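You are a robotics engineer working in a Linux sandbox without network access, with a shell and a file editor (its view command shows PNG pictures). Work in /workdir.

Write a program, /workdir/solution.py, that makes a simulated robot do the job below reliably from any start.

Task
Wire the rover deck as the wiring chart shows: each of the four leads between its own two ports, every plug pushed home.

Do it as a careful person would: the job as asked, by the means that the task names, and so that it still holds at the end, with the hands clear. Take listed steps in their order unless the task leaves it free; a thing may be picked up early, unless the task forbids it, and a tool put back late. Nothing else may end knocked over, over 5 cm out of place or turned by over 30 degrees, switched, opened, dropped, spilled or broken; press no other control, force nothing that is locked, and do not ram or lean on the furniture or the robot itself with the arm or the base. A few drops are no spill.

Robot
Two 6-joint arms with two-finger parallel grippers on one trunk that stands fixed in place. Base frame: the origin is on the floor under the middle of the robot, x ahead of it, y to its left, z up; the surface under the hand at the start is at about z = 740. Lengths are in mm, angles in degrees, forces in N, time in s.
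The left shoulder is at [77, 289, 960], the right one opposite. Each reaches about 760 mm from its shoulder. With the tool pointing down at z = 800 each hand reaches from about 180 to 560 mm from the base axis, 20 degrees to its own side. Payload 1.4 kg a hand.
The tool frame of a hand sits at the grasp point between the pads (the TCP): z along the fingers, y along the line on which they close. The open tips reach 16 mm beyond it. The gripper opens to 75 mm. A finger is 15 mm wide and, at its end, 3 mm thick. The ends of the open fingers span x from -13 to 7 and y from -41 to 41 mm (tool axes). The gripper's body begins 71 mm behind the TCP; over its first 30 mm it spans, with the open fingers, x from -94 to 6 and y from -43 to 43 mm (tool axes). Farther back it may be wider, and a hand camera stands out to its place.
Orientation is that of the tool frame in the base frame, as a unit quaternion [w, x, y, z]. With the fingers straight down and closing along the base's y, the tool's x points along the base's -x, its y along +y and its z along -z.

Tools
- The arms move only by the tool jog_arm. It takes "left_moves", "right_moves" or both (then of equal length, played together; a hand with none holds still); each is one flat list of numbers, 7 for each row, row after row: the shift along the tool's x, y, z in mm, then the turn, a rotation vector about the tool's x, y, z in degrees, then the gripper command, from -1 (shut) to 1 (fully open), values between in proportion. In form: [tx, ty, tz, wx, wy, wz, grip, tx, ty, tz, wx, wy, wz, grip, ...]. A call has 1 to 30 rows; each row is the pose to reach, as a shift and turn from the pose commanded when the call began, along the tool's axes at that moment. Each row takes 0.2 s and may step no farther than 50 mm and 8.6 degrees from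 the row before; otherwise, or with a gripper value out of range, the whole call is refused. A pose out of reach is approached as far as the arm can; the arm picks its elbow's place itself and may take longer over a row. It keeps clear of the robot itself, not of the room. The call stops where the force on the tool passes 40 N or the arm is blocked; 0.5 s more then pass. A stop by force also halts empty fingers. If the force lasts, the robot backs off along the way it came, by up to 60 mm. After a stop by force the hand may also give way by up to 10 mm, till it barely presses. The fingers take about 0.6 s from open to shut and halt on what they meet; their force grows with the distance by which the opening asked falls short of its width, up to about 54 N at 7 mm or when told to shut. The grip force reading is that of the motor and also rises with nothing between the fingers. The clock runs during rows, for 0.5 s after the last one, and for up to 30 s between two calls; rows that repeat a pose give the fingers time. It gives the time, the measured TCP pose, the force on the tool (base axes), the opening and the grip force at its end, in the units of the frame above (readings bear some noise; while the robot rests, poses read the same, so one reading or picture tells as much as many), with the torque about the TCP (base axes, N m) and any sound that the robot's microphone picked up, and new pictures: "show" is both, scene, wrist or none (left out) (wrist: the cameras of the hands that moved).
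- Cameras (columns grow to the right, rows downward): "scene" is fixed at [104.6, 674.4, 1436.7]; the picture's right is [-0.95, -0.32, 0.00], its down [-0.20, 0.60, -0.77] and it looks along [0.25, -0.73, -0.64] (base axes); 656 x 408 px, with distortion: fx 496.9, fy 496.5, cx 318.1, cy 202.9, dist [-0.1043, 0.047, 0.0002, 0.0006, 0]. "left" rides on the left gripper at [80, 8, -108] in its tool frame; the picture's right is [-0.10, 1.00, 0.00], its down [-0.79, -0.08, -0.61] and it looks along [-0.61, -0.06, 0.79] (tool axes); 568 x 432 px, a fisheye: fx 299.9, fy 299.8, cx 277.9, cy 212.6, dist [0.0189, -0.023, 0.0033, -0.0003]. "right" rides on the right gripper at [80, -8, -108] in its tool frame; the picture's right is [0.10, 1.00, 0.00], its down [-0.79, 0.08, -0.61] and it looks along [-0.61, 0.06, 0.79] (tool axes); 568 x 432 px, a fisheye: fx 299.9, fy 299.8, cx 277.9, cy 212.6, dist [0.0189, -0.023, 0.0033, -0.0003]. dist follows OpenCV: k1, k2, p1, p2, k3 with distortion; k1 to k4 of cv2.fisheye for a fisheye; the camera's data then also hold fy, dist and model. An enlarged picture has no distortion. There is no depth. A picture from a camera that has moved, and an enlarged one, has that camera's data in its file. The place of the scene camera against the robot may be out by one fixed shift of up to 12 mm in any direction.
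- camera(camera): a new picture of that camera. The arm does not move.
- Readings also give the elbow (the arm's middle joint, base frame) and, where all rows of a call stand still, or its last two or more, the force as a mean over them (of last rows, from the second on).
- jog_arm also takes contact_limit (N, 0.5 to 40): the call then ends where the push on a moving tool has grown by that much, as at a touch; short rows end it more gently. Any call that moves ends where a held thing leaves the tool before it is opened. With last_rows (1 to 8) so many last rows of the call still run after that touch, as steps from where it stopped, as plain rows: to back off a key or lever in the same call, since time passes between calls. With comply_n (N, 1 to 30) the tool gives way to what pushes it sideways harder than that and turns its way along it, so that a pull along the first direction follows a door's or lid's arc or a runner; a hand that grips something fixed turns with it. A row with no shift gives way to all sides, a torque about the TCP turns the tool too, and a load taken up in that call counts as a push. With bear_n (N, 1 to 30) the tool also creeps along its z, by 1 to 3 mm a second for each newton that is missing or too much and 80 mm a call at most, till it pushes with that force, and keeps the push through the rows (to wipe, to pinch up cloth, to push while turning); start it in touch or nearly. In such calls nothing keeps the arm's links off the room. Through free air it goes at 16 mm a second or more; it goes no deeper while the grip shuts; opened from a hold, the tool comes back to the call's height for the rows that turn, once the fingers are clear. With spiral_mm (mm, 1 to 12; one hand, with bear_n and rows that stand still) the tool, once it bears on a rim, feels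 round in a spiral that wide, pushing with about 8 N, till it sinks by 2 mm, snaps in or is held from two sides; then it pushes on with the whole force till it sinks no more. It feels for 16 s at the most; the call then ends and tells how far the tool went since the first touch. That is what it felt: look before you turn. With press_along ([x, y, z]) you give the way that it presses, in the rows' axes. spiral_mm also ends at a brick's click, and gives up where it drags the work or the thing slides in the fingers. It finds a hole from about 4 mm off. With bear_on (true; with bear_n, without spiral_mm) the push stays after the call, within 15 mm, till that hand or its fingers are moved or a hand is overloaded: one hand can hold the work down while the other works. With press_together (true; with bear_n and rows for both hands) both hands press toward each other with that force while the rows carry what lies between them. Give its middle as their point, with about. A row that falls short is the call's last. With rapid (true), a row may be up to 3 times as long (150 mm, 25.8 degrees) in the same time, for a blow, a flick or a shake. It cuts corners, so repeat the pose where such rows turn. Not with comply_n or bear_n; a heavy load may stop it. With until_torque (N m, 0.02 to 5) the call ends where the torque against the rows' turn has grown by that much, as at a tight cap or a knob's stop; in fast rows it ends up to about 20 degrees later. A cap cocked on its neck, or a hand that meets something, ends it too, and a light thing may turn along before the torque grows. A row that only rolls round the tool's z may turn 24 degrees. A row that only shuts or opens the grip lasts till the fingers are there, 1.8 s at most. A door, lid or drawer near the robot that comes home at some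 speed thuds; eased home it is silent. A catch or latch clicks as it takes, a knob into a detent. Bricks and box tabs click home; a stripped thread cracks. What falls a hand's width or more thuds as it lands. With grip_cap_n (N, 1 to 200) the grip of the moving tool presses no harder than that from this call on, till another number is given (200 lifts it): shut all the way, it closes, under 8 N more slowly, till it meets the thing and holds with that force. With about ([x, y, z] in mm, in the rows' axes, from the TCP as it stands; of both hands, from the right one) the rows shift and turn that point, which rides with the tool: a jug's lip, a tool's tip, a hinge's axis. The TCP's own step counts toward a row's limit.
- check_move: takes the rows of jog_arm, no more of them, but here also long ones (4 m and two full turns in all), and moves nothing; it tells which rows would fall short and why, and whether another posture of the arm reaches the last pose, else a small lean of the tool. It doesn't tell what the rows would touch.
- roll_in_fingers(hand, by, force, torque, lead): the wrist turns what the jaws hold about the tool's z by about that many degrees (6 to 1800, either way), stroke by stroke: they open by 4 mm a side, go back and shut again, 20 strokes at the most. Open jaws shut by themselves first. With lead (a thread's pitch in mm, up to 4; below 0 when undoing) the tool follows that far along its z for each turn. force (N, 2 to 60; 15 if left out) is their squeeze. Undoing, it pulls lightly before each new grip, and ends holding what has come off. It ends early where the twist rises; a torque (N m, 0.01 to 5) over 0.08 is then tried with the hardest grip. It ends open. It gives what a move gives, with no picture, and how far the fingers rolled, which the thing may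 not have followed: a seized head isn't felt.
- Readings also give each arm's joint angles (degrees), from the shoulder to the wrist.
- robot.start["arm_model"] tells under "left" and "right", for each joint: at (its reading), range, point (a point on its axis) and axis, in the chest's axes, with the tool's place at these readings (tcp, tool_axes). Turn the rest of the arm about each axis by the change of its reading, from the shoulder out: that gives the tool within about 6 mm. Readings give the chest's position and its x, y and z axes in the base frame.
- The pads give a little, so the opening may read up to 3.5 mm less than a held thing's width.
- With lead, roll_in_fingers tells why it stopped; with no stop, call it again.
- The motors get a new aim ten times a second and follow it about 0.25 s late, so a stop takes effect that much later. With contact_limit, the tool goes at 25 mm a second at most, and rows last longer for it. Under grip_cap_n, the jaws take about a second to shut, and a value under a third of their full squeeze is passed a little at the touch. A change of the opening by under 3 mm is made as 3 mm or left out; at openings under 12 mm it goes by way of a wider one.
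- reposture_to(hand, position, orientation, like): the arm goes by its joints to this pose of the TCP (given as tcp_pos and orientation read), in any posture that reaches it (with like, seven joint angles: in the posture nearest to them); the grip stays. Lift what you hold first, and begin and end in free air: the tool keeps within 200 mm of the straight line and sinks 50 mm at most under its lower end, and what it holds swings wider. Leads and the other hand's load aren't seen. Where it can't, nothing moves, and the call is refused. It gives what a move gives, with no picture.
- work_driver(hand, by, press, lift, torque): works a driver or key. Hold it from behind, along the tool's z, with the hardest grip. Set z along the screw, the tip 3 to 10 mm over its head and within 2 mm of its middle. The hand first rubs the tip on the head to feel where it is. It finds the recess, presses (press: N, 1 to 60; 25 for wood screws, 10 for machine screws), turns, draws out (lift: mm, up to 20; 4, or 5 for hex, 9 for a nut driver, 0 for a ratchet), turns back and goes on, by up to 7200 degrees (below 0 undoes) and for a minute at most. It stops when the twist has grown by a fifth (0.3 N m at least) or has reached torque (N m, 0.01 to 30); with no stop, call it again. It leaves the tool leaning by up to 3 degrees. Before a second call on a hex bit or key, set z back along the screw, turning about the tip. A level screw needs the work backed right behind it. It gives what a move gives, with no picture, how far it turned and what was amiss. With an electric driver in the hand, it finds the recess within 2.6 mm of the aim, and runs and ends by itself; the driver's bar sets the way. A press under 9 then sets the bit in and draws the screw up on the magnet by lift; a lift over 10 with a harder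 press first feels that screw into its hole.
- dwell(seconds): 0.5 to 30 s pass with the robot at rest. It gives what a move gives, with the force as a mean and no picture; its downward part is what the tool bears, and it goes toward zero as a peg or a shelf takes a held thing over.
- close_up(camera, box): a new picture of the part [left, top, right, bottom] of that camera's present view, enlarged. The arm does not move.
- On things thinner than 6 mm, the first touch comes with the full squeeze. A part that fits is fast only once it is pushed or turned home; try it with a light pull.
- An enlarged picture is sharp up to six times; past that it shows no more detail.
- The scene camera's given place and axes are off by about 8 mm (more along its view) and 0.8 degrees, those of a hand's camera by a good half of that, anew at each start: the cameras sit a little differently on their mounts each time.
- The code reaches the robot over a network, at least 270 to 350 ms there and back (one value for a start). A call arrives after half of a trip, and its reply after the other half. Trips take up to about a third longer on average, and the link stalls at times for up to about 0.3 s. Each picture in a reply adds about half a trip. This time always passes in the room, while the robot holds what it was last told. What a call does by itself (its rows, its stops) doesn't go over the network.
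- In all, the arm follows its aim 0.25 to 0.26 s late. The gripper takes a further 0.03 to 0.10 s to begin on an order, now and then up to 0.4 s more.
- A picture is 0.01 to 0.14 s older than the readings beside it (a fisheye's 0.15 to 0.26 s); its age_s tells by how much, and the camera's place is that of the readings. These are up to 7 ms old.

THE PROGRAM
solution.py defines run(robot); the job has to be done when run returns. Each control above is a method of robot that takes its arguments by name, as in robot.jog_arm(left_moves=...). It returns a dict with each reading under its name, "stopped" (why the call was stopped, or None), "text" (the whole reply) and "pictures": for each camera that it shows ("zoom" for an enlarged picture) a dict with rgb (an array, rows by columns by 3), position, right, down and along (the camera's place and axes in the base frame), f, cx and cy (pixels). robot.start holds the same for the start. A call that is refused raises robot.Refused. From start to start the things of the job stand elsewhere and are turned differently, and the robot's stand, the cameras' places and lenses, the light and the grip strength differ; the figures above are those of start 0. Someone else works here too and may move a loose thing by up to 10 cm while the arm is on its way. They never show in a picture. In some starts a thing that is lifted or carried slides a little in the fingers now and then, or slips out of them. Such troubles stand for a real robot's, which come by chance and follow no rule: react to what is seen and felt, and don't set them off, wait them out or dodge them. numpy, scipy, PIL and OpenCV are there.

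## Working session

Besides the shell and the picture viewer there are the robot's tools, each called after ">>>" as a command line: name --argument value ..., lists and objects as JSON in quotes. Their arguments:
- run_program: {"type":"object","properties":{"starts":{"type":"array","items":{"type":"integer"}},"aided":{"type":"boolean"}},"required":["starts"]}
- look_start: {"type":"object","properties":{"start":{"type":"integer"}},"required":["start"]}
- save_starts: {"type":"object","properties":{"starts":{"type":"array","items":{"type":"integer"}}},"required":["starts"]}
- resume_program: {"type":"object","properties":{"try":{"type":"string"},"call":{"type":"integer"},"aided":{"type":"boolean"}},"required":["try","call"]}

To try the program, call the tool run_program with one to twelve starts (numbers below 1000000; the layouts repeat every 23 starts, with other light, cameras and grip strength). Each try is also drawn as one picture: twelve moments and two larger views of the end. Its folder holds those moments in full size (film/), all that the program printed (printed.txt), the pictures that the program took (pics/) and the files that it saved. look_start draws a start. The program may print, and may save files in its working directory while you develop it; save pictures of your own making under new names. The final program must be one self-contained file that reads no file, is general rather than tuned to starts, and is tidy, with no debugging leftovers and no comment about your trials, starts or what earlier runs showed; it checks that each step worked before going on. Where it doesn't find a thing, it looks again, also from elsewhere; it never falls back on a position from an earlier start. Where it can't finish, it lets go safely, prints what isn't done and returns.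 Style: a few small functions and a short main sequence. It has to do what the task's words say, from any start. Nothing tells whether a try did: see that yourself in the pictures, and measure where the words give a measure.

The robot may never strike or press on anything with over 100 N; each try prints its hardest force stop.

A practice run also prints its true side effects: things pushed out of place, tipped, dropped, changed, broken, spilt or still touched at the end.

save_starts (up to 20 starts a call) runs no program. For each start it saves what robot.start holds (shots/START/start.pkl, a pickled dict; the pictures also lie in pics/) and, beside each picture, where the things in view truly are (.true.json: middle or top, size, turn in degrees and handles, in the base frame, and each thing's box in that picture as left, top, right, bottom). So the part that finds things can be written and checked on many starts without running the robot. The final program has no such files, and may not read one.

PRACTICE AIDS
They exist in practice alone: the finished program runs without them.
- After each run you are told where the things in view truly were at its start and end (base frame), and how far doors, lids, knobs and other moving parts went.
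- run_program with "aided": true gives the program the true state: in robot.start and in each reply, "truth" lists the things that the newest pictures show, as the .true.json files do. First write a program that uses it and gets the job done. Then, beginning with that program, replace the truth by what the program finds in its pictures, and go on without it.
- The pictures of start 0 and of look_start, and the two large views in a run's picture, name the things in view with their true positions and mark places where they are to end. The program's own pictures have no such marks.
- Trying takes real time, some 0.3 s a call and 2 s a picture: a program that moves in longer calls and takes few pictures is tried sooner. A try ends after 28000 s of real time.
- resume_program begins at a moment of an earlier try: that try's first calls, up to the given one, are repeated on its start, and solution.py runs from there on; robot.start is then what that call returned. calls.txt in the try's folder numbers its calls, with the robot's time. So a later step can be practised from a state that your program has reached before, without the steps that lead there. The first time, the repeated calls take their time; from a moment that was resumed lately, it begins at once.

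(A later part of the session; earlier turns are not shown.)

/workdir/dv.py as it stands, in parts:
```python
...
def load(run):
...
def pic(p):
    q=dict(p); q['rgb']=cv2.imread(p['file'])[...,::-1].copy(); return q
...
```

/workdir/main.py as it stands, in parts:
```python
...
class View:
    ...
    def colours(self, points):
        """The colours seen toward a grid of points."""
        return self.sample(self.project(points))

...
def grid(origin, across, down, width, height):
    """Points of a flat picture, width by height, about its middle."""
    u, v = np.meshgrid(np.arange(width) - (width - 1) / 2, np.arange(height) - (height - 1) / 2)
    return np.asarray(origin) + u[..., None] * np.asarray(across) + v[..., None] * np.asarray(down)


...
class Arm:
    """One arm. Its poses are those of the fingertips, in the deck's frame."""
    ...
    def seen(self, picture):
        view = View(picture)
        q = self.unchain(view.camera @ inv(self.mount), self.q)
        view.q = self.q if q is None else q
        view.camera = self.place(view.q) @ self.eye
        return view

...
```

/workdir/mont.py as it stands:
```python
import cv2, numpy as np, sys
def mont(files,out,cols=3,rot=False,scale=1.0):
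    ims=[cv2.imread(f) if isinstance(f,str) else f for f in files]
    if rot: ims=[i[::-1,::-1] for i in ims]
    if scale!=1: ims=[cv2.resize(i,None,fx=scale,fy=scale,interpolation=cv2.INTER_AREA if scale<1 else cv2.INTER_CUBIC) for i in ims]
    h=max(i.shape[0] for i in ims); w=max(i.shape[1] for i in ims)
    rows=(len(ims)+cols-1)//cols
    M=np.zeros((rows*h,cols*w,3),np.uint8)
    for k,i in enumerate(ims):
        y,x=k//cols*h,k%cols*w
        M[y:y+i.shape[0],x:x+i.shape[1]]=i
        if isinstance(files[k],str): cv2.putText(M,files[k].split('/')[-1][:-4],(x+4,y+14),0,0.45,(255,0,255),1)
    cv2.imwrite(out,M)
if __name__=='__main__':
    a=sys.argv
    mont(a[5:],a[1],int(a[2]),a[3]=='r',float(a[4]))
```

```bash
cd /workdir; d=$(ls -d runs/* | tail -1); cut -c1-200 $d/log.txt | head -150
```

```text
21 [ 18.82 -29.89   0.75  -1.65  -0.25   0.15   0.57  -0.15   1.92  -0.07  -0.59  -0.45   0.82   0.25  -0.56  -0.1   -0.26  -0.11]
38 [-20.38 -34.9   -2.08   3.51  -0.93  -0.8   -2.5    0.88   0.86  -0.19  -0.79  -0.57   0.66  -0.1   -0.45  -0.23   0.02   0.05]
38 CHECKPOINT 0
41 candidate red [-184.04   50.18    6.  ] 444 [-184.71   33.69    2.41    0.88    0.88  -95.36]
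42 candidate red [-228.96   55.51    6.  ] 423 [-230.2    37.49    1.31    1.77   -0.45  -95.29]
43 candidate blue [-45.62  93.79   6.  ] 551 [-37.86  77.89   1.5    0.45  -0.51 -72.17]
44 candidate blue [-89.07  79.69   6.  ] 497 [-82.48  64.61   2.61   0.71   0.4  -71.8 ]
45 candidate green [-34.54   2.09   6.  ] 365 [-28.83  13.2   -0.75  -1.64  -1.07  86.65]
46 candidate green [-80.43  -1.88   6.  ] 149 [-75.36  15.37  -0.83  -1.4   -1.41  87.06]
47 candidate yellow [-174.56 -129.27    6.  ] 402 [-163.96 -123.24   -1.15    0.59   -0.23   63.24]
48 candidate yellow [-215.02 -110.95    6.  ] 348 [-205.17 -103.06   -1.79   -0.06   -0.07   63.01]
48 TROUBLE no hand can take the green plug
48 CHECKPOINT 1
51 candidate red [-184.48   51.83    6.  ] 434 [-185.18   34.83    1.73    1.12    0.7   -95.21]
52 candidate red [-229.58   56.75    6.  ] 431 [-230.72   38.74    1.06    1.41   -0.13  -95.16]
53 candidate blue [-46.72  95.86   6.  ] 554 [-38.55  79.82   1.19   0.58  -0.28 -71.98]
54 candidate blue [-89.9   81.74   6.  ] 492 [-83.1   66.37   2.3    0.78   0.64 -71.64]
55 candidate green [-35.83   4.2    6.  ] 365 [-29.51  15.29  -1.13  -1.59  -1.3   86.93]
56 candidate green [-81.04   2.38   6.  ] 214 [-76.23  17.96  -0.21  -1.12  -1.56  87.3 ]
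57 candidate yellow [-175.14 -127.19    6.  ] 329 [-164.37 -120.41   -0.48    0.83   -0.48   63.67]
58 candidate yellow [-215.82 -110.68    6.  ] 295 [-205.42 -101.87   -2.2     0.23    0.     63.22]
58 TROUBLE no hand can take the green plug
58 CHECKPOINT 2
61 candidate red [-184.5   50.9    6. ] 440 [-185.15   33.73    1.91    0.87    0.79  -95.43]
62 candidate red [-229.44   55.64    6.  ] 420 [-230.52   37.8     1.28    1.46   -0.25  -95.37]
63 candidate blue [-45.93  93.73   6.  ] 538 [-38.31  78.23   1.56   0.52  -0.44 -72.16]
64 candidate blue [-89.51  80.47   6.  ] 497 [-82.89  64.92   2.64   0.78   0.44 -71.81]
65 candidate green [-35.11   2.2    6.  ] 365 [-29.19  13.34  -1.03  -1.82  -1.37  86.69]
66 candidate green [-81.11   6.31   6.  ] 253 [-76.61  17.16   0.99  -1.39  -2.23  87.31]
67 candidate yellow [-215.56 -110.6     6.  ] 343 [-205.64 -102.82   -1.94   -0.02   -0.07   62.99]
68 candidate yellow [-175.93 -129.2     6.  ] 310 [-164.61 -122.1    -0.52    0.61   -0.47   63.41]
68 TROUBLE no hand can take the green plug
68 CHECKPOINT 3
71 candidate red [-184.13   51.51    6.  ] 431 [-184.7    34.76    2.15    1.03    0.6   -95.16]
72 candidate red [-229.23   56.31    6.  ] 420 [-230.25   38.55    1.39    1.44   -0.11  -95.1 ]
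73 candidate blue [-46.    95.45   6.  ] 546 [-38.16  79.89   1.57   0.47  -0.41 -71.93]
74 candidate blue [-89.41  81.53   6.  ] 495 [-82.67  66.36   2.72   0.76   0.54 -71.56]
75 candidate green [-35.01   3.81   6.  ] 375 [-28.75  15.16  -0.91  -1.79  -1.16  86.86]
76 candidate green [-80.19   0.54   6.  ] 159 [-75.67  17.78  -0.06  -1.24  -1.32  87.29]
77 candidate yellow [-174.57 -129.14    6.  ] 366 [-163.61 -120.98   -0.3     0.59   -0.42   63.67]
78 candidate yellow [-214.75 -111.26    6.  ] 316 [-204.8  -101.94   -1.6     0.17    0.03   63.27]
78 TROUBLE no hand can take the green plug
78 CHECKPOINT 4
81 candidate red [-184.28   50.99    6.  ] 436 [-184.85   33.99    2.09    1.05    0.56  -95.27]
82 candidate red [-229.33   55.64    6.  ] 416 [-230.33   38.      1.46    1.54   -0.18  -95.23]
83 candidate blue [-46.05  94.39   6.  ] 544 [-38.15  78.78   1.54   0.45  -0.47 -72.05]
84 candidate blue [-89.39  80.63   6.  ] 491 [-82.7   65.36   2.73   0.78   0.47 -71.67]
85 candidate green [-35.09   3.08   6.  ] 373 [-28.9   14.07  -0.78  -1.81  -1.23  86.76]
86 candidate green [-80.5   -0.76   6.  ] 146 [-75.8   16.66  -0.27  -1.19  -1.3   87.22]
87 candidate yellow [-174.91 -129.26    6.  ] 388 [-164.01 -121.8    -0.48    0.42   -0.43   63.46]
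88 candidate yellow [-215.37 -111.61    6.  ] 312 [-205.18 -102.55   -1.72   -0.     -0.14   63.2 ]
88 TROUBLE no hand can take the green plug
88 CHECKPOINT 5
91 candidate red [-184.2    50.93    6.  ] 445 [-184.88   34.05    2.09    0.94    0.63  -95.24]
92 candidate red [-229.4    55.49    6.  ] 425 [-230.46   37.99    1.41    1.28   -0.21  -95.23]
93 candidate blue [-46.12  94.6    6.  ] 537 [-38.33  78.95   1.61   0.49  -0.4  -72.01]
94 candidate blue [-89.51  80.64   6.  ] 488 [-82.86  65.51   2.73   0.78   0.51 -71.65]
95 candidate green [-35.11   2.93   6.  ] 386 [-28.91  13.87  -1.17  -1.69  -1.25  86.84]
96 candidate green [-80.47   1.64   6.  ] 203 [-75.9   16.63  -0.27  -1.29  -1.68  87.3 ]
97 candidate yellow [-214.96 -111.16    6.  ] 328 [-205.19 -102.67   -1.73    0.17    0.08   63.16]
98 candidate yellow [-175.81 -128.62    6.  ] 322 [-164.12 -121.3     0.01    0.66   -0.46   63.62]
98 TROUBLE no hand can take the green plug
98 CHECKPOINT 6
101 candidate red [-184.18   51.13    6.  ] 433 [-184.69   34.54    2.27    1.04    0.64  -95.21]
102 candidate red [-229.08   56.19    6.  ] 419 [-230.24   38.16    1.19    1.63   -0.13  -95.14]
103 candidate blue [-45.89  94.97   6.  ] 532 [-38.07  79.34   1.5    0.41  -0.43 -72.  ]
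104 candidate blue [-89.25  80.99   6.  ] 483 [-82.61  65.88   2.69   0.76   0.5  -71.62]
105 candidate green [-34.93   3.66   6.  ] 392 [-28.74  14.39  -1.06  -1.66  -1.3   86.93]
106 candidate green [-80.22   5.36   6.  ] 263 [-75.97  17.58   0.44  -1.33  -1.99  87.45]
107 candidate yellow [-214.87 -110.58    6.  ] 329 [-204.9  -102.3    -1.66    0.23    0.04   63.23]
108 candidate yellow [-173.59 -125.63    6.  ] 299 [-163.43 -123.13   -1.72    0.43   -0.05   63.28]
108 TROUBLE no hand can take the green plug
108 CHECKPOINT 7
111 candidate red [-184.18   51.01    6.  ] 438 [-184.69   34.41    2.21    1.05    0.54  -95.2 ]
112 candidate red [-229.18   55.86    6.  ] 413 [-230.27   37.96    1.02    1.35   -0.17  -95.15]
113 candidate blue [-45.81  94.75   6.  ] 542 [-38.09  79.28   1.52   0.49  -0.45 -71.99]
114 candidate blue [-89.31  80.89   6.  ] 483 [-82.65  65.83   2.71   0.82   0.51 -71.6 ]
115 candidate green [-35.09   3.34   6.  ] 396 [-28.76  14.35  -1.06  -1.89  -1.41  86.89]
116 candidate green [-80.5    5.68   6.  ] 291 [-76.05  17.56   0.47  -1.38  -2.01  87.43]
117 candidate yellow [-214.49 -110.78    6.  ] 330 [-204.9  -102.46   -1.75    0.05    0.01   63.19]
118 candidate yellow [-173.67 -125.82    6.  ] 300 [-163.46 -123.12   -1.69    0.34   -0.08   63.26]
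118 TROUBLE no hand can take the green plug
118 CHECKPOINT 8
121 candidate red [-184.09   51.12    6.  ] 436 [-184.74   34.37    2.21    0.9     0.6   -95.24]
122 candidate red [-229.15   55.57    6.  ] 417 [-230.31   37.95    1.03    1.37   -0.16  -95.17]
123 candidate blue [-45.9   94.89   6.  ] 533 [-38.09  79.21   1.46   0.43  -0.43 -72.  ]
124 candidate blue [-89.38  80.9    6.  ] 491 [-82.67  65.78   2.67   0.72   0.49 -71.63]
125 candidate green [-35.08   3.03   6.  ] 385 [-28.73  14.2   -1.18  -1.76  -1.35  86.9 ]
126 candidate green [-80.56   2.49   6.  ] 222 [-75.83  17.11  -0.04  -1.29  -1.69  87.35]
127 candidate yellow [-214.74 -110.99    6.  ] 329 [-204.97 -102.45   -1.72    0.1    -0.05   63.24]
128 candidate yellow [-173.48 -126.31    6.  ] 318 [-163.91 -121.3    -0.17    0.69   -0.48   63.67]
128 TROUBLE no hand can take the green plug
128 CHECKPOINT 9
131 candidate red [-184.14   51.3     6.  ] 445 [-184.77   34.54    2.3     1.03    0.72  -95.2 ]
132 candidate red [-229.34   55.52    6.  ] 417 [-230.35   37.95    0.92    1.35   -0.1   -95.19]
133 candidate blue [-45.95  94.9    6.  ] 535 [-38.15  79.28   1.5    0.43  -0.41 -72.  ]
134 candidate blue [-89.36  80.89   6.  ] 486 [-82.7   65.83   2.68   0.75   0.52 -71.63]
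135 candidate green [-35.09   3.43   6.  ] 392 [-28.8   14.29  -1.13  -1.81  -1.4   86.91]
136 candidate green [-80.37   4.94   6.  ] 281 [-76.    17.31   0.17  -1.32  -1.96  87.42]
137 candidate yellow [-214.62 -110.12    6.  ] 359 [-205.01 -102.19   -1.54    0.13   -0.09   63.26]
138 candidate yellow [-174.28 -126.95    6.  ] 274 [-163.83 -121.7    -0.56    0.52   -0.42   63.56]
138 TROUBLE no hand can take the green plug
138 CHECKPOINT 10
141 candidate red [-184.32   51.37    6.  ] 439 [-184.98   34.19    2.18    1.13    0.58  -95.22]
142 candidate red [-229.42   55.37    6.  ] 422 [-230.53   37.78    1.01    1.43   -0.19  -95.21]
143 candidate blue [-46.12  94.54   6.  ] 536 [-38.31  78.94   1.46   0.45  -0.44 -72.03]
144 candidate blue [-89.54  80.66   6.  ] 494 [-82.89  65.55   2.69   0.79   0.51 -71.66]
145 candidate green [-35.47   2.69   6.  ] 366 [-29.06  14.    -1.1   -1.74  -1.39  86.91]
146 candidate green [-80.58   5.42   6.  ] 273 [-76.26  17.13   0.26  -1.34  -1.95  87.39]
147 candidate yellow [-214.4  -109.58    6.  ] 378 [-205.32 -102.5    -1.63    0.08   -0.12   63.23]
148 candidate yellow [-176.85 -124.61    6.  ] 187 [-164.28 -121.16    0.07    0.75   -0.54   63.69]
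148 TROUBLE no hand can take the green plug
148 CHECKPOINT 11
151 candidate red [-184.28   51.33    6.  ] 436 [-184.74   34.47    2.22    1.13    0.69  -95.17]
152 candidate red [-229.27   55.34    6.  ] 421 [-230.22   38.29    1.3     1.29   -0.29  -95.18]
153 candidate blue [-46.02  95.25   6.  ] 540 [-38.16  79.44   1.54   0.61  -0.44 -71.95]
154 candidate blue [-89.27  80.92   6.  ] 482 [-82.63  65.91   2.6    0.77   0.48 -71.61]
155 candidate green [-35.1    3.37   6.  ] 367 [-28.88  14.75  -0.82  -1.87  -1.31  86.87]
156 candidate green [-80.39  -0.06   6.  ] 167 [-75.67  17.17  -0.27  -1.22  -1.41  87.3 ]
157 candidate yellow [-174.19 -128.34    6.  ] 374 [-163.82 -121.29   -0.22    0.67   -0.41   63.64]
158 candidate yellow [-214.49 -109.39    6.  ] 359 [-204.94 -101.97   -1.35   -0.09   -0.24   63.28]
158 TROUBLE no hand can take the green plug
158 CHECKPOINT 12
161 candidate red [-184.17   50.81    6.  ] 448 [-184.8    34.11    2.15    0.95    0.56  -95.28]
162 candidate red [-229.29   55.33    6.  ] 420 [-230.38   37.74    0.97    1.47   -0.2   -95.26]
163 candidate blue [-45.95  94.42   6.  ] 545 [-38.11  78.75   1.38   0.39  -0.42 -72.07]
164 candidate blue [-89.48  80.76   6.  ] 493 [-82.71  65.39   2.62   0.77   0.46 -71.69]
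165 candidate green [-35.24   2.3    6.  ] 387 [-28.79  13.66  -1.3   -1.77  -1.25  86.8 ]
166 candidate green [-80.26   4.67   6.  ] 266 [-76.04  16.96   0.23  -1.37  -1.9   87.32]
167 candidate yellow [-214.78 -110.29    6.  ] 355 [-205.23 -102.6    -1.68    0.07    0.01   63.15]
168 candidate yellow [-174.8  -128.24    6.  ] 325 [-164.24 -121.21    0.08    0.63   -0.47   63.6 ]
168 TROUBLE no hand can take the green plug
168 CHECKPOINT 13
171 candidate red [-184.36   51.47    6.  ] 447 [-184.96   34.25    2.13    1.02    0.54  -95.28]
172 candidate red [-229.4    55.48    6.  ] 427 [-230.53   37.92    1.01    1.3    -0.12  -95.27]
173 candidate blue [-46.04  94.63   6.  ] 544 [-38.23  78.95   1.49   0.43  -0.38 -72.08]
174 candidate blue [-89.35  80.59   6.  ] 493 [-82.75  65.54   2.61   0.71   0.52 -71.71]
175 candidate green [-35.28   3.4    6.  ] 393 [-28.91  13.95  -1.21  -1.81  -1.28  86.77]
176 candidate green [-80.61   5.87   6.  ] 293 [-76.26  17.39   0.5   -1.31  -2.03  87.38]
177 candidate yellow [-214.82 -109.46    6.  ] 361 [-205.29 -102.4    -1.83    0.1    -0.02   63.1 ]
178 candidate yellow [-174.19 -127.34    6.  ] 357 [-164.16 -122.13   -0.96    0.67   -0.33   63.45]
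178 TROUBLE no hand can take the green plug
180 real time 261.4286115169525 cpu 15.842981677 {'reposture_to': (2, 1), 'jog_arm': (36, 66), 'camera': (16, 21), 'close_up': (126, 159)}
```

```bash
cd /workdir; cat > t6.py <<'E'
from dv import *
from main import *
st,rec=load('008'); ds,held=pickle.load(open('runs/008_start0/cp_b.pkl','rb'))
A=Arm.__new__(Arm); A.__dict__.update(ds[0]); ims=[]
v=A.seen(pic(rec[30][2]['pictures']['zoom'])); v.camera=A.eye
P=grid((0,0,-45),(0,-.2,0),(0,0,.2),700,550); im=v.colours(P)[...,::-1]; im=np.clip(im*1.8,0,255).astype(np.uint8).copy()
for y in range(-70,71,10): cv2.line(im,(int(349.5-y*5),0),(int(349.5-y*5),550),(0,255,255) if y==0 else (0,120,0),1)
for z in range(-100,11,10): cv2.line(im,(0,int(274.5+(z+45)*5)),(700,int(274.5+(z+45)*5)),(0,255,255) if z==0 else (0,120,0),1)
cv2.imwrite('v/m.png',im)
E
python3 t6.py
```

```text
(no output)
```

View /workdir/v/m.png

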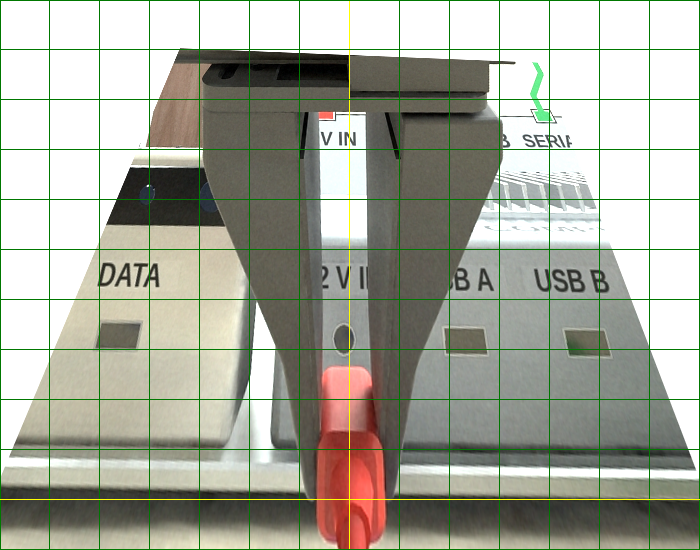

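```bash
cd /workdir && ls && wc -l src/*.py && cat build.sh && cat src/a_base.py src/b_deck.py
```

```text
S.npy
__pycache__
build.sh
cal0.py
cal1.py
cal2.py
cal3.py
cal4.py
dev.py
dv.py
e1.py
e2.py
e3.py
e4.py
e5.py
e6.py
font.py
full.py
full_src.py
lib.py
main.py
mont.py
pics
pose0.pkl
res.py
runs
shots
solution.py
src
start0
t1.py
t2.py
t3.py
t4.py
t5.py
t6.py
v
  111 src/a_base.py
  129 src/b_deck.py
  184 src/c_arm.py
  136 src/d_setup.py
  131 src/e_plug.py
  126 src/f_plan.py
  153 src/g_work.py
   46 src/z_dev.py
 1016 total
cat src/[a-y]_*.py > full_src.py
grep -v '# DEV$' full_src.py > main.py
if [ "$1" = final ]; then cp main.py solution.py; else cat full_src.py src/z_dev.py $1 > solution.py; fi
if [ -n "$2" ]; then echo "_STATE = '$(base64 -w0 $2)'" >> solution.py; fi
"""Wires the rover deck: four leads, eight plugs.

All places are in the deck's frame (mm, degrees): x into the port face, y to the left along it,
z up from the table. Each arm learns its own errors against that frame by reading the port labels.
A plug's frame sits in the front of its body, x along the nose: pushed home, it is its port's frame.
"""
from functools import lru_cache
from itertools import product

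import cv2
import numpy as np
from numpy.linalg import inv, norm
from scipy.optimize import least_squares
from scipy.spatial.transform import Rotation


class Trouble(Exception):
    """A step did not work."""


# ---------------------------------------------------------------- poses and pictures

def pose(shift=(0, 0, 0), turn=(0, 0, 0)):
    T = np.eye(4)
    T[:3, :3] = cv2.Rodrigues(np.radians(np.array(turn, float)))[0]
    T[:3, 3] = shift
    return T


def frame(origin, axes):
    T = pose(origin)
    T[:3, :3] = Rotation.from_matrix(np.transpose(axes)).as_matrix()
    return T


def parts(T):
    """Shift and rotation vector of a pose, as six numbers."""
    return np.r_[T[:3, 3], Rotation.from_matrix(T[:3, :3]).as_rotvec(degrees=True)]


def gap(A, B):
    """Shift and turn from pose A to pose B, in the outer axes."""
    return np.r_[B[:3, 3] - A[:3, 3], parts(B @ inv(A))[3:]]


def nudged(T, step):
    """Pose T shifted, and turned about its own origin, in the outer axes."""
    moved = pose(turn=step[3:]) @ T
    moved[:3, 3] = T[:3, 3] + step[:3]
    return moved


def apply(T, points):
    return np.asarray(points, float) @ T[:3, :3].T + T[:3, 3]


def hand_pose(place, heading, tilt):
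    """Fingers pointing down, tilted forward by tilt toward the heading."""
    return pose(place, (0, 0, heading)) @ pose(turn=(0, 180 - tilt, 0))


class View:
    """A picture with its lens; camera is where it was taken from, as well as is known."""

    def __init__(self, picture):
        self.rgb = np.asarray(picture["rgb"], np.float32)
        self.camera = frame(picture["position"], [picture[k] for k in ("right", "down", "along")])
        self.f = np.array([picture["f"], picture.get("fy", picture["f"])])
        self.centre = np.array([picture["cx"], picture["cy"]])
        self.fisheye = picture["dist"] if picture.get("model") == "fisheye" else None

    def project(self, points, camera=None):
        p = apply(inv(self.camera if camera is None else camera), points)
        if self.fisheye is None:
            return p[..., :2] / np.maximum(p[..., 2:], 1) * self.f + self.centre
        off = norm(p[..., :2], axis=-1, keepdims=True) + 1e-9
        angle = np.minimum(np.arctan2(off, p[..., 2:]), 1.5)
        bent = angle * np.polyval([*self.fisheye[::-1], 1], angle ** 2)
        return p[..., :2] / off * bent * self.f + self.centre

    def ray(self, pixel):
        """Direction of a close-up's pixel, in the camera's axes."""
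        return np.r_[(pixel - self.centre) / self.f, 1]

    def shows(self, point, margin=10):
        pixel = self.project(point)
        return (pixel > margin).all() and (pixel < np.array(self.rgb.shape[1::-1]) - margin).all()

    def colours(self, points):
        """The colours seen toward a grid of points."""
        return self.sample(self.project(points))

    def sample(self, pixels):
        return cv2.remap(self.rgb, pixels.astype(np.float32), None, cv2.INTER_LINEAR, borderValue=(150,) * 3)


def grid(origin, across, down, width, height):
    """Points of a flat picture, width by height, about its middle."""
    u, v = np.meshgrid(np.arange(width) - (width - 1) / 2, np.arange(height) - (height - 1) / 2)
    return np.asarray(origin) + u[..., None] * np.asarray(across) + v[..., None] * np.asarray(down)


def peak(scores):
    """Best score of a template match, and its offset from the middle."""
    _, best, _, (x, y) = cv2.minMaxLoc(scores)
    if not (0 < x < scores.shape[1] - 1 and 0 < y < scores.shape[0] - 1):
        return 0, np.zeros(2)
    fine = [(a - c) / (2 * (a - 2 * b + c) - 1e-9) for a, b, c in (scores[y, x - 1:x + 2], scores[y - 1:y + 2, x])]
    return best, np.array([x, y]) + fine - (np.array(scores.shape[::-1]) - 1) / 2


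# ---------------------------------------------------------------- the deck

TABLE = 740
PORT_HEIGHT = 36
LABEL_HEIGHT = PORT_HEIGHT + 14.7
ROUND, USB, JACK, NET = (6.6, 0), (13.4, 5.8), (4.4, 0), (13, 9)
# name: (y, rim of the hole, size of the label's letters, light letters on dark)
PORTS = {
    "BATTERY: 12 V OUT": (262.5, ROUND, 4.54, False),
    "CAMERA: DATA": (175.1, USB, 5.9, False),
    "COMPUTER: 12 V IN": (100, ROUND, 5.72, False),
    "COMPUTER: USB A": (60, USB, 5.72, False),
    "COMPUTER: USB B": (20, USB, 5.72, False),
    "COMPUTER: SERIAL": (-20, JACK, 5.5, False),
    "COMPUTER: NET A": (-60, NET, 5.88, False),
    "COMPUTER: NET B": (-100, NET, 5.88, False),
    "DRIVER: SERIAL": (-171.8, JACK, 5.5, True),
    "SCANNER: NET": (-259.4, NET, 5.9, True),
}
# letter: (width, its strokes as x y x y ...), capitals being 69 high
FONT = {
    " ": (28, ""),
    "1": (56, "12 52 29 65 30 69 30 5|11 5 48 5"),
    "2": (56, "11 52 16 61 28 64 40 61 44 50 39 39 14 17 10 5 47 5"),
    "A": (72, "8 -2 36 70 64 -2|18 23 54 23"),
    "B": (72, "42 36 53 41 56 50 54 59 44 64 14 64 14 5 44 5 56 10 60 20 56 31 42 36 14 36"),
    "D": (72, "14 64 38 64 53 57 61 43 61 26 53 12 38 5 14 5 14 64"),
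    "E": (67, "56 64 14 64 14 5 58 5|14 35 53 35"),
    "I": (28, "14 0 14 69"),
    "L": (61, "14 69 14 5 53 5"),
    "N": (72, "13 0 13 69 59 0 59 69"),
    "O": (78, "39 64 55 59 65 46 65 23 55 9 39 4 23 9 12 23 12 46 23 59 39 64"),
    "R": (72, "14 0 14 64 44 64 55 58 59 48 55 37 44 32 14 32|43 32 63 -2"),
    "S": (67, "53 54 48 62 33 65 18 61 13 50 19 40 48 31 56 20 50 8 33 4 16 8 10 17"),
    "T": (61, "6 64 55 64|30 64 30 0"),
    "U": (72, "13 69 13 24 18 11 28 5 44 5 54 11 59 24 59 69"),
    "V": (67, "7 71 33 0 59 71"),
}
KERNING = {"AT": -7, "TA": -7, " A": -4}


def port_pose(port):
    return pose((0, PORTS[port][0], PORT_HEIGHT))


@lru_cache(None)
def lettering(text, height):
    """The text drawn height pixels high, and the offsets of its letters from its middle."""
    edges = np.cumsum([0] + [FONT[c][0] + KERNING.get(text[i:i + 2], 0) for i, c in enumerate(text)])
    edges = edges - edges[-1] / 2
    ink = np.zeros((600, 2400), np.uint8)
    for letter, x in zip(text, edges):
        for stroke in filter(None, FONT[letter][1].split("|")):
            line = np.array(stroke.split(), float).reshape(-1, 2)
            cv2.polylines(ink[161:440], [np.int32((line + [x, -34.5]) * [4, -4] + [1200, 139])], False, 255, 52)
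    scale = height / 276
    width, rows = 2 * int(edges[-1] * 4 * scale + height / 4) + 1, 2 * int(0.75 * height) + 1
    ink = cv2.GaussianBlur(ink.astype(np.float32), (0, 0), 0.6 / scale)
    shrink = np.array([[scale, 0, width // 2 - 1200 * scale], [0, scale, rows // 2 - 300 * scale]])
    middles = [(a + b) * 2 * scale for c, a, b in zip(text, edges, edges[1:]) if c != " "]
    return cv2.warpAffine(ink, shrink, (width, rows)), middles


@lru_cache(None)
def face_marks(fine):
    """(point, template, sign) of each label, or if fine of each letter and each rim (sign 0)."""
    marks, scale = [], 6 if fine else 2.5
    for name, (y, (wide, high), size, light) in PORTS.items():
        label, middles = lettering(name.split(": ")[1], size * scale)
        point, sign = np.array([0, y + 0.2, LABEL_HEIGHT]), 1 if light else -1
        if not fine:
            marks.append((point, label, sign))
            continue
        middle = (np.array(label.shape[::-1]) - 1) / 2
        for x in middles:
            letter = cv2.getRectSubPix(label, (31, len(label)), (middle[0] + x, middle[1]))
            marks.append((point - [0, x / scale, 0], letter, sign))
        u, v = np.abs(grid((0, 0), (1, 0), (0, 1), int((wide + 3) * scale), int(((high or wide) + 3) * scale))).T / scale
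        off = np.maximum(u - wide / 2, v - high / 2) if high else np.hypot(u, v) - wide / 2
        marks.append((np.array([0, y, PORT_HEIGHT]), np.exp(-off.T ** 2 / 0.32).astype(np.float32), 0))
    return scale, marks


def match_marks(view, fine, reach):
    """Points of the port face found within reach of where they are expected, and their pixels."""
    scale, marks = face_marks(fine)
    points, pixels = [], []
    for point, template, sign in marks:
        if not view.shows(point):
            continue
        rows, width = np.array(template.shape) + 2 * int(reach * scale)
        grey = view.colours(grid(point, (0, -1 / scale, 0), (0, 0, -1 / scale), width, rows)).mean(2)
        grey = sign * grey if sign else np.hypot(cv2.Sobel(grey, -1, 1, 0), cv2.Sobel(grey, -1, 0, 1))
        score, offset = peak(cv2.matchTemplate(grey, template, cv2.TM_CCOEFF_NORMED))
        if score > (0.78 if fine and sign else 0.6):
            points.append(point)
            pixels.append(view.project(point - np.r_[0, offset / scale]))
    return np.array(points), np.array(pixels)


def fit_camera(view, points, pixels, slack, noise):
    """Moves view.camera, by about slack, till the points fall on their pixels. Gives the inliers."""
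    pivot = pose(points.mean(0))

    def moved(x):
        return pivot @ pose(x[:3], x[3:]) @ inv(pivot) @ view.camera

    def misses(x):
        return np.r_[(view.project(points, moved(x)) - pixels).ravel() / noise, x / slack]

    x = least_squares(misses, np.zeros(6), loss="soft_l1").x
    x = least_squares(misses, x, loss="cauchy", f_scale=2).x
    view.camera = moved(x)
    return points[norm(view.project(points) - pixels, axis=1) < 3 * noise]


def register(view, doubt):
    """Corrects view.camera, thought right to doubt mm, by the port labels. Tells whether it could."""
    before, found = view.camera, []
    slack = np.array([1, 1, 1, 0.2, 0.2, 0.2]) * doubt
    for fine, reach, noise in ((False, doubt + 3, 2), (False, min(doubt, 8), 1), (True, 2, 0.4), (True, 1, 0.3)):
        points, pixels = match_marks(view, fine, reach)
        found = fit_camera(view, points, pixels, slack, noise) if len(points) else []
    if len(found) >= (6 if doubt < 10 else 14) and np.ptp(found[:, 1]) > 25:
        return True
    view.camera = before
    return False
```

```bash
cd /workdir && cat src/c_arm.py src/d_setup.py
```

```text
# ---------------------------------------------------------------- the arms

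JOINTS = [0, 1, 3, 4, 5, 6]
FINGERTIPS = pose((6, 0, 16))                             # the point between their rear corners, from the TCP
FINGER_SPAN = 77                                          # between the middles of the open tips
STIFFNESS = np.radians([80, 80, 80, 10, 10, 10])          # N m per degree that a joint trails its aim
FRICTION = np.array([0.25, 0.6, 0.5, 0.45, 0.35, 0.4])     # degrees that it trails when running free
RUN_UP = np.array([0.7, 0.6, 0.6, 0.9, 0.8, 0.8])
# How far the arm's errors may go: base shift, joint offsets, sag of three joints, hand shift and turn.
ERROR_SIZES = np.r_[60, 60, 10, 15, [2] * 5, [1] * 3, [1] * 3, [0.4] * 3]


class Arm:
    """One arm. Its poses are those of the fingertips, in the deck's frame."""

    def __init__(self, robot, side):
        self.robot, self.side, self.outward = robot, side, 1 if side == "left" else -1
        model, chest = robot.start["arm_model"][side], np.array(robot.start["chest position"])
        self.zero, self.limits = np.array(model["at"])[JOINTS], np.array(model["range"])[JOINTS].T
        self.pivots, self.axes = np.array(model["point"])[JOINTS] + chest, np.array(model["axis"])[JOINTS]
        self.home = frame(model["tcp"] + chest, model["tool_axes"])
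        self.lens = View(robot.start["pictures"][side])
        self.mount = inv(self.home) @ self.lens.camera
        self.eye = inv(FINGERTIPS) @ self.mount
        self.base, self.errors, self.sightings = pose((0, 0, -TABLE)), np.zeros(len(ERROR_SIZES)), []
        self.q = self.aim = self.zero
        self.rest = self.angles(hand_pose((270, 340 * self.outward, 190), 0, 0))
        self.opening, self.adrift, self.heard = 75, True, ""
        self.read(robot.start)

    def chain(self, q):
        """The TCP in the robot's frame, and each joint's effect on it per degree."""
        T, pivots, axes = np.eye(4), [], []
        for pivot, axis, angle in zip(self.pivots, self.axes, q - self.zero):
            pivots.append(apply(T, pivot))
            axes.append(T[:3, :3] @ axis)
            turn = pose(turn=axis * angle)
            turn[:3, 3] = pivot - turn[:3, :3] @ pivot
            T = T @ turn
        T = T @ self.home
        return T, np.hstack([np.radians(np.cross(axes, T[:3, 3] - pivots)), axes]).T

    def unchain(self, tcp, q):
        """The joint angles near q for a TCP, or None."""
        weight = np.array([1, 1, 1, 3, 3, 3])
        for _ in range(40):
            T, effect = self.chain(q)
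            miss, effect = gap(T, tcp) * weight, effect * weight[:, None]
            if norm(miss) < 0.02:
                return q
            step = np.linalg.solve(effect.T @ effect + 0.02 * np.eye(6), effect.T @ miss)
            q = np.clip(q + step * min(1, 20 / np.abs(step).max()), *self.limits)
        return None

    def flaws(self, q, errors):
        """What the errors add before the joints, to them, and after them."""
        sag = np.r_[0, errors[9:12] * self.chain(q)[1][2, 1:4] / 5, 0, 0]
        return pose(errors[:3]) @ self.base, errors[3:9] + sag, FINGERTIPS @ pose(errors[12:15], errors[15:])

    def place(self, q, errors=None):
        before, offsets, after = self.flaws(q, self.errors if errors is None else errors)
        return before @ self.chain(q + offsets)[0] @ after

    def angles(self, T, near=None):
        """The joint readings at which the hand truly stands at T, or None."""
        q = self.q if near is None else near
        for _ in range(2):
            before, offsets, after = self.flaws(q, self.errors)
            q = self.unchain(inv(before) @ T @ inv(after), q + offsets)
            if q is None:
                return None
            q = q - offsets
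        return q

    @property
    def hand(self):
        return self.place(self.q)

    def learn(self, view):
        """Refits the arm's errors with one more registered view."""
        self.sightings.append((view.q, view.camera @ inv(self.eye)))

        def misses(errors):
            off = [gap(self.place(q, errors), seen) / [0.7, 1, 0.6, 0.15, 0.3, 0.2] for q, seen in self.sightings]
            return np.r_[np.ravel(off), errors / ERROR_SIZES]

        self.errors = least_squares(misses, self.errors, x_scale=ERROR_SIZES, max_nfev=6).x

    def read(self, reply):
        tcp = pose(reply[self.side + "_tcp_pos"])
        tcp[:3, :3] = Rotation.from_quat(np.roll(reply[self.side + "_orientation"], -1)).as_matrix()
        rough = np.array(reply[self.side + "_joint angles"])[JOINTS]
        exact = self.unchain(tcp, rough)
        self.q = rough if exact is None else exact
        self.width = reply[self.side + "_grip_width"]
        self.force = np.array(reply[self.side + "_contact_force"])

    def play(self, aims, **options):
        """Sends joint aims, one a row."""
        for first in range(0, len(aims), 30):
            origin, rows = inv(self.chain(self.aim)[0]), []
            for self.aim in aims[first:first + 30]:
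                rows += [*parts(origin @ self.chain(self.aim)[0]), self.opening / 37.5 - 1]
            reply = self.robot.jog_arm(**{self.side + "_moves": [float(x) for x in rows]}, **options)
            self.read(reply)
            self.heard = reply["text"].partition("heard:")[2].partition("\n")[0]
            if reply["stopped"]:
                self.aim, self.adrift = self.q, True
                raise Trouble(f"the {self.side} arm was stopped: {reply['stopped']}")

    def anchor(self):
        """In free air: makes the robot's commanded pose the aim again, as rows count from it."""
        if self.adrift:
            tcp = self.chain(self.aim)[0]
            turn = np.roll(Rotation.from_matrix(tcp[:3, :3]).as_quat(), 1)
            self.read(self.robot.reposture_to(hand=self.side, position=tcp[:3, 3].tolist(), orientation=turn.tolist(),
                                              like=np.insert(self.aim, 2, 0).tolist()))
            self.adrift = False

    def glide(self, goals, pace=35, **options):
        """Runs the aim through joint angles, pace mm a row at most."""
        aims, last = [], self.aim
        for goal in goals:
            step = gap(self.chain(last)[0], self.chain(goal)[0])
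            rows = int(max(norm(step[:3]) / pace, np.abs(goal - last).max() / 5, norm(step[3:]) / 7)) + 1
            aims += list(np.linspace(last, goal, rows + 1)[1:])
            last = goal
        self.play(aims, **options)

    def go(self, *goals, pace=35):
        """Moves the hand through poses, in straight lines where the joints allow."""
        path, T = [self.q], self.hand
        for goal in goals:
            end = self.reach(goal, path[-1])
            step = gap(T, goal)
            count = int(max(norm(step[:3]) / pace, np.abs(end - path[-1]).max() / 6)) + 1
            for share, q in zip(np.linspace(0, 1, count + 1)[1:], np.linspace(path[-1], end, count + 1)[1:]):
                between = self.place(q)
                between[:3, 3] = T[:3, 3] + share * step[:3]
                straight = self.angles(between, q)
                path.append(q if straight is None else straight)
            T = goal
        self.glide([q + FRICTION * np.clip((q - last) / 0.2, -1, 1) for last, q in zip(path, path[1:])], pace * 1.3)

    def approach(self, start, near, end, pace=8):
        """Moves through three close poses so that each joint ends on a known side of its friction."""
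        start, near, end = (self.reach(T) for T in (start, near, end))
        way = np.where(end > start, 1, -1)
        start = near - way * np.maximum(way * (near - start), RUN_UP)
        self.glide([start - way * FRICTION, start - way * FRICTION, near + way * FRICTION, end + way * FRICTION], pace)

    def pressing(self, q, point, force):
        """How far the aims must lie beyond q for a point of the hand to press with a force."""
        levers = [apply(self.place(q + step), point) - apply(self.place(q - step), point) for step in np.eye(6) / 2]
        return np.degrees(np.dot(levers, force)) / 1000 / STIFFNESS

    def reach(self, T, near=None):
        q = self.angles(T, near)
        if q is None:
            raise Trouble(f"the {self.side} arm can't reach that far")
        return q

    def grip(self, opening):
        self.opening = opening
        self.play([self.aim] * 2)

    def seen(self, picture):
        view = View(picture)
        q = self.unchain(view.camera @ inv(self.mount), self.q)
        view.q = self.q if q is None else q
        view.camera = self.place(view.q) @ self.eye
        return view

    def look(self):
        return self.seen(self.robot.camera(camera=self.side)["pictures"][self.side])

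    def zoom(self, point, half):
        """A close-up of half pixels to each side of a point."""
        size = np.array(self.lens.rgb.shape[1::-1])
        middle = np.clip(self.lens.project(point, self.hand @ self.eye), half, size - half)
        box = [int(x) for x in (*(middle - half), *(middle + half))]
        return self.seen(self.robot.close_up(camera=self.side, box=box)["pictures"]["zoom"])


# ---------------------------------------------------------------- getting the bearings

HUES = {"red": 0, "yellow": 47, "green": 138, "blue": 220}


def coloured(rgb, colour, least=0.4):
    """Where a picture has a lead's colour, with at least that saturation."""
    hue, saturation, value = cv2.split(cv2.cvtColor(rgb, cv2.COLOR_RGB2HSV))
    near = np.abs((hue - HUES[colour] + 180) % 360 - 180) < {"green": 30, "blue": 20}.get(colour, 16)
    return near & (saturation > (0.4 + 0.45 * least if colour == "yellow" else least)) & (saturation * value > 12)


def thick_blobs(mask, width):
    """Pixel lists (x, y) of the parts of a mask that are at least width pixels thick, largest first."""
    disc = cv2.getStructuringElement(cv2.MORPH_ELLIPSE, (width, width))
    count, labels = cv2.connectedComponents(cv2.morphologyEx(mask.astype(np.uint8), cv2.MORPH_OPEN, disc))
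    return sorted((np.argwhere(labels == i)[:, ::-1] for i in range(1, count)), key=len, reverse=True)


def rough_deck(view, robot_frame):
    """The deck's pose before the robot, from the battery, driver and scanner, or None."""
    points = grid((540, 0, 35), (0, -2, 0), (-2, 0, 0), 500, 130)
    rgb, seen, known = view.colours(apply(robot_frame, points)), [], []
    for colour, y in (("yellow", 262), ("red", -172), ("blue", -259)):
        for blob in thick_blobs(coloured(rgb, colour), 15)[:1]:
            spots = points[blob[:, 1], blob[:, 0]]
            front = spots[spots[:, 0] < spots[:, 0].min() + 50]
            seen.append(complex(front[:, 0].min() + 20, front[:, 1].mean()))
            known.append(complex(0, y))
    if len(seen) < 2:
        return None
    seen, known = np.array(seen), np.array(known)
    turn = np.angle(np.vdot(known - known.mean(), seen - seen.mean())) if np.ptp(known.imag) > 200 else 0
    origin = seen.mean() - known.mean() * np.exp(1j * turn)
    return pose((origin.real, origin.imag, 0), (0, 0, np.degrees(turn)))


def first_fix(view):
    """Registers a view whose distance from the deck is little known."""
    guess, tried = view.camera, []
    for scale in (1, 0.94, 1.06, 0.88, 1.13, 0.82, 1.2):
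        view.camera = nudged(guess, np.r_[(scale - 1) * (guess[:3, 3] - [0, 0, LABEL_HEIGHT]), 0, 0, 0])
        tried.append((len(match_marks(view, False, 45)[0]), view.camera))
    for _, view.camera in sorted(tried, key=lambda t: -t[0])[:3]:
        if register(view, 42):
            return True
    return False


def fingertips(view, eye):
    """The point between the open fingertips in the camera's axes, or None."""
    tips = inv(eye)
    across = tips[:3, 1]
    down = np.cross(across, tips[:3, 3])
    down *= np.sign(down @ tips[:3, 2]) / norm(down)
    view.camera, rays = np.eye(4), []
    for side in (1, -1):
        points = grid(tips[:3, 3] + side * FINGER_SPAN / 2 * across, across / 10, down / 10, 260, 260)
        rgb = cv2.GaussianBlur(view.colours(points), (0, 0), 1.2)
        value = rgb.max(2)
        dark = (value < np.percentile(value, [3, 70]).mean()) & (np.ptp(rgb, axis=2) < 30)
        blobs = [blob for blob in thick_blobs(dark, 9) if blob[:, 1].min() == 0]
        if not blobs:
            return None
        end = blobs[0][blobs[0][:, 1] > blobs[0][:, 1].max() - 8]
        if end[:, 1].max() > 250 or np.ptp(end[:, 0]) > 45:
            return None
        rays.append(points[end[:, 1].max(), round(end[:, 0].mean())])
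    ranges, miss = np.linalg.lstsq(np.transpose([rays[0], -rays[1]]), across * FINGER_SPAN, rcond=None)[:2]
    return ranges @ rays / 2 if miss[0] < 4 else None


def raised(T, height):
    return pose((0, 0, height)) @ T


def travel(arm, goal, height):
    """Goes to the goal with the fingertips at least that high on the way."""
    ends = [raised(T, max(0, height - T[2, 3])) for T in (arm.hand, goal)]
    arm.go(*[end for end, T in zip(ends, (arm.hand, goal)) if T[2, 3] < height - 5], goal)


def park(arm):
    """Lifts the hand and takes it out to its own side."""
    if np.abs(arm.q - arm.rest).max() > 3:
        travel(arm, arm.place(arm.rest), 110)
    arm.anchor()


def find_fingers(arm):
    """Measures where the camera sits against the fingertips, with the bare table behind them."""
    brightest, last = 0, None
    for x, y in ((280, 150), (300, 110), (270, 70), (290, 190), (310, 50), (260, 120)):
        arm.go(hand_pose((x, y * arm.outward, 130), 0, 0))
        view = arm.zoom(arm.hand[:3, 3], 112)
        view.rgb = brightest = np.maximum(view.rgb, brightest)
        tips = fingertips(view, arm.eye)
        if tips is not None and last is not None and norm(tips - last) < 0.7:
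            arm.eye = pose(-apply(arm.eye, tips)) @ arm.eye
            return
        last = tips
    raise Trouble(f"the {arm.side} camera doesn't show the fingertips")


def find_deck(arm):
    """Finds the deck and from then on takes its frame as the arm's."""
    robot_frame = arm.base
    for x, y, z in ((330, 60, 170), (300, 0, 150), (350, 130, 190), (280, 80, 210)):
        arm.go(arm.base @ inv(robot_frame) @ hand_pose((x, y * arm.outward, z), 0, 22))
        deck = rough_deck(arm.look(), arm.base @ inv(robot_frame))
        if deck is None:
            continue
        arm.base = inv(deck) @ robot_frame
        arm.go(hand_pose((-140, 20 * arm.outward, 125), 0, 28))
        view = arm.zoom((0, 0, LABEL_HEIGHT), 100)
        if first_fix(view):
            arm.learn(view)
            return
    raise Trouble(f"the {arm.side} camera doesn't show the deck")


def get_bearings(arm):
    """Learns the arm's errors from views of the labels in several postures."""
    find_fingers(arm)
    find_deck(arm)
    for x, y, z, heading, tilt in ((-70, 20, 90, 0, 35), (-80, 70, 85, -45, 25), (-110, 110, 110, 35, 20),
                                   (-60, 210, 80, 0, 35)):
        goal = hand_pose((x, y * arm.outward, z), heading * arm.outward, tilt)
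        if arm.angles(goal) is not None:
            arm.go(goal)
            view = arm.zoom((0, goal[1, 3] - x * np.tan(np.radians(heading * arm.outward)) / 2, LABEL_HEIGHT), 120)
            if register(view, 14):
                arm.learn(view)
    park(arm)
```

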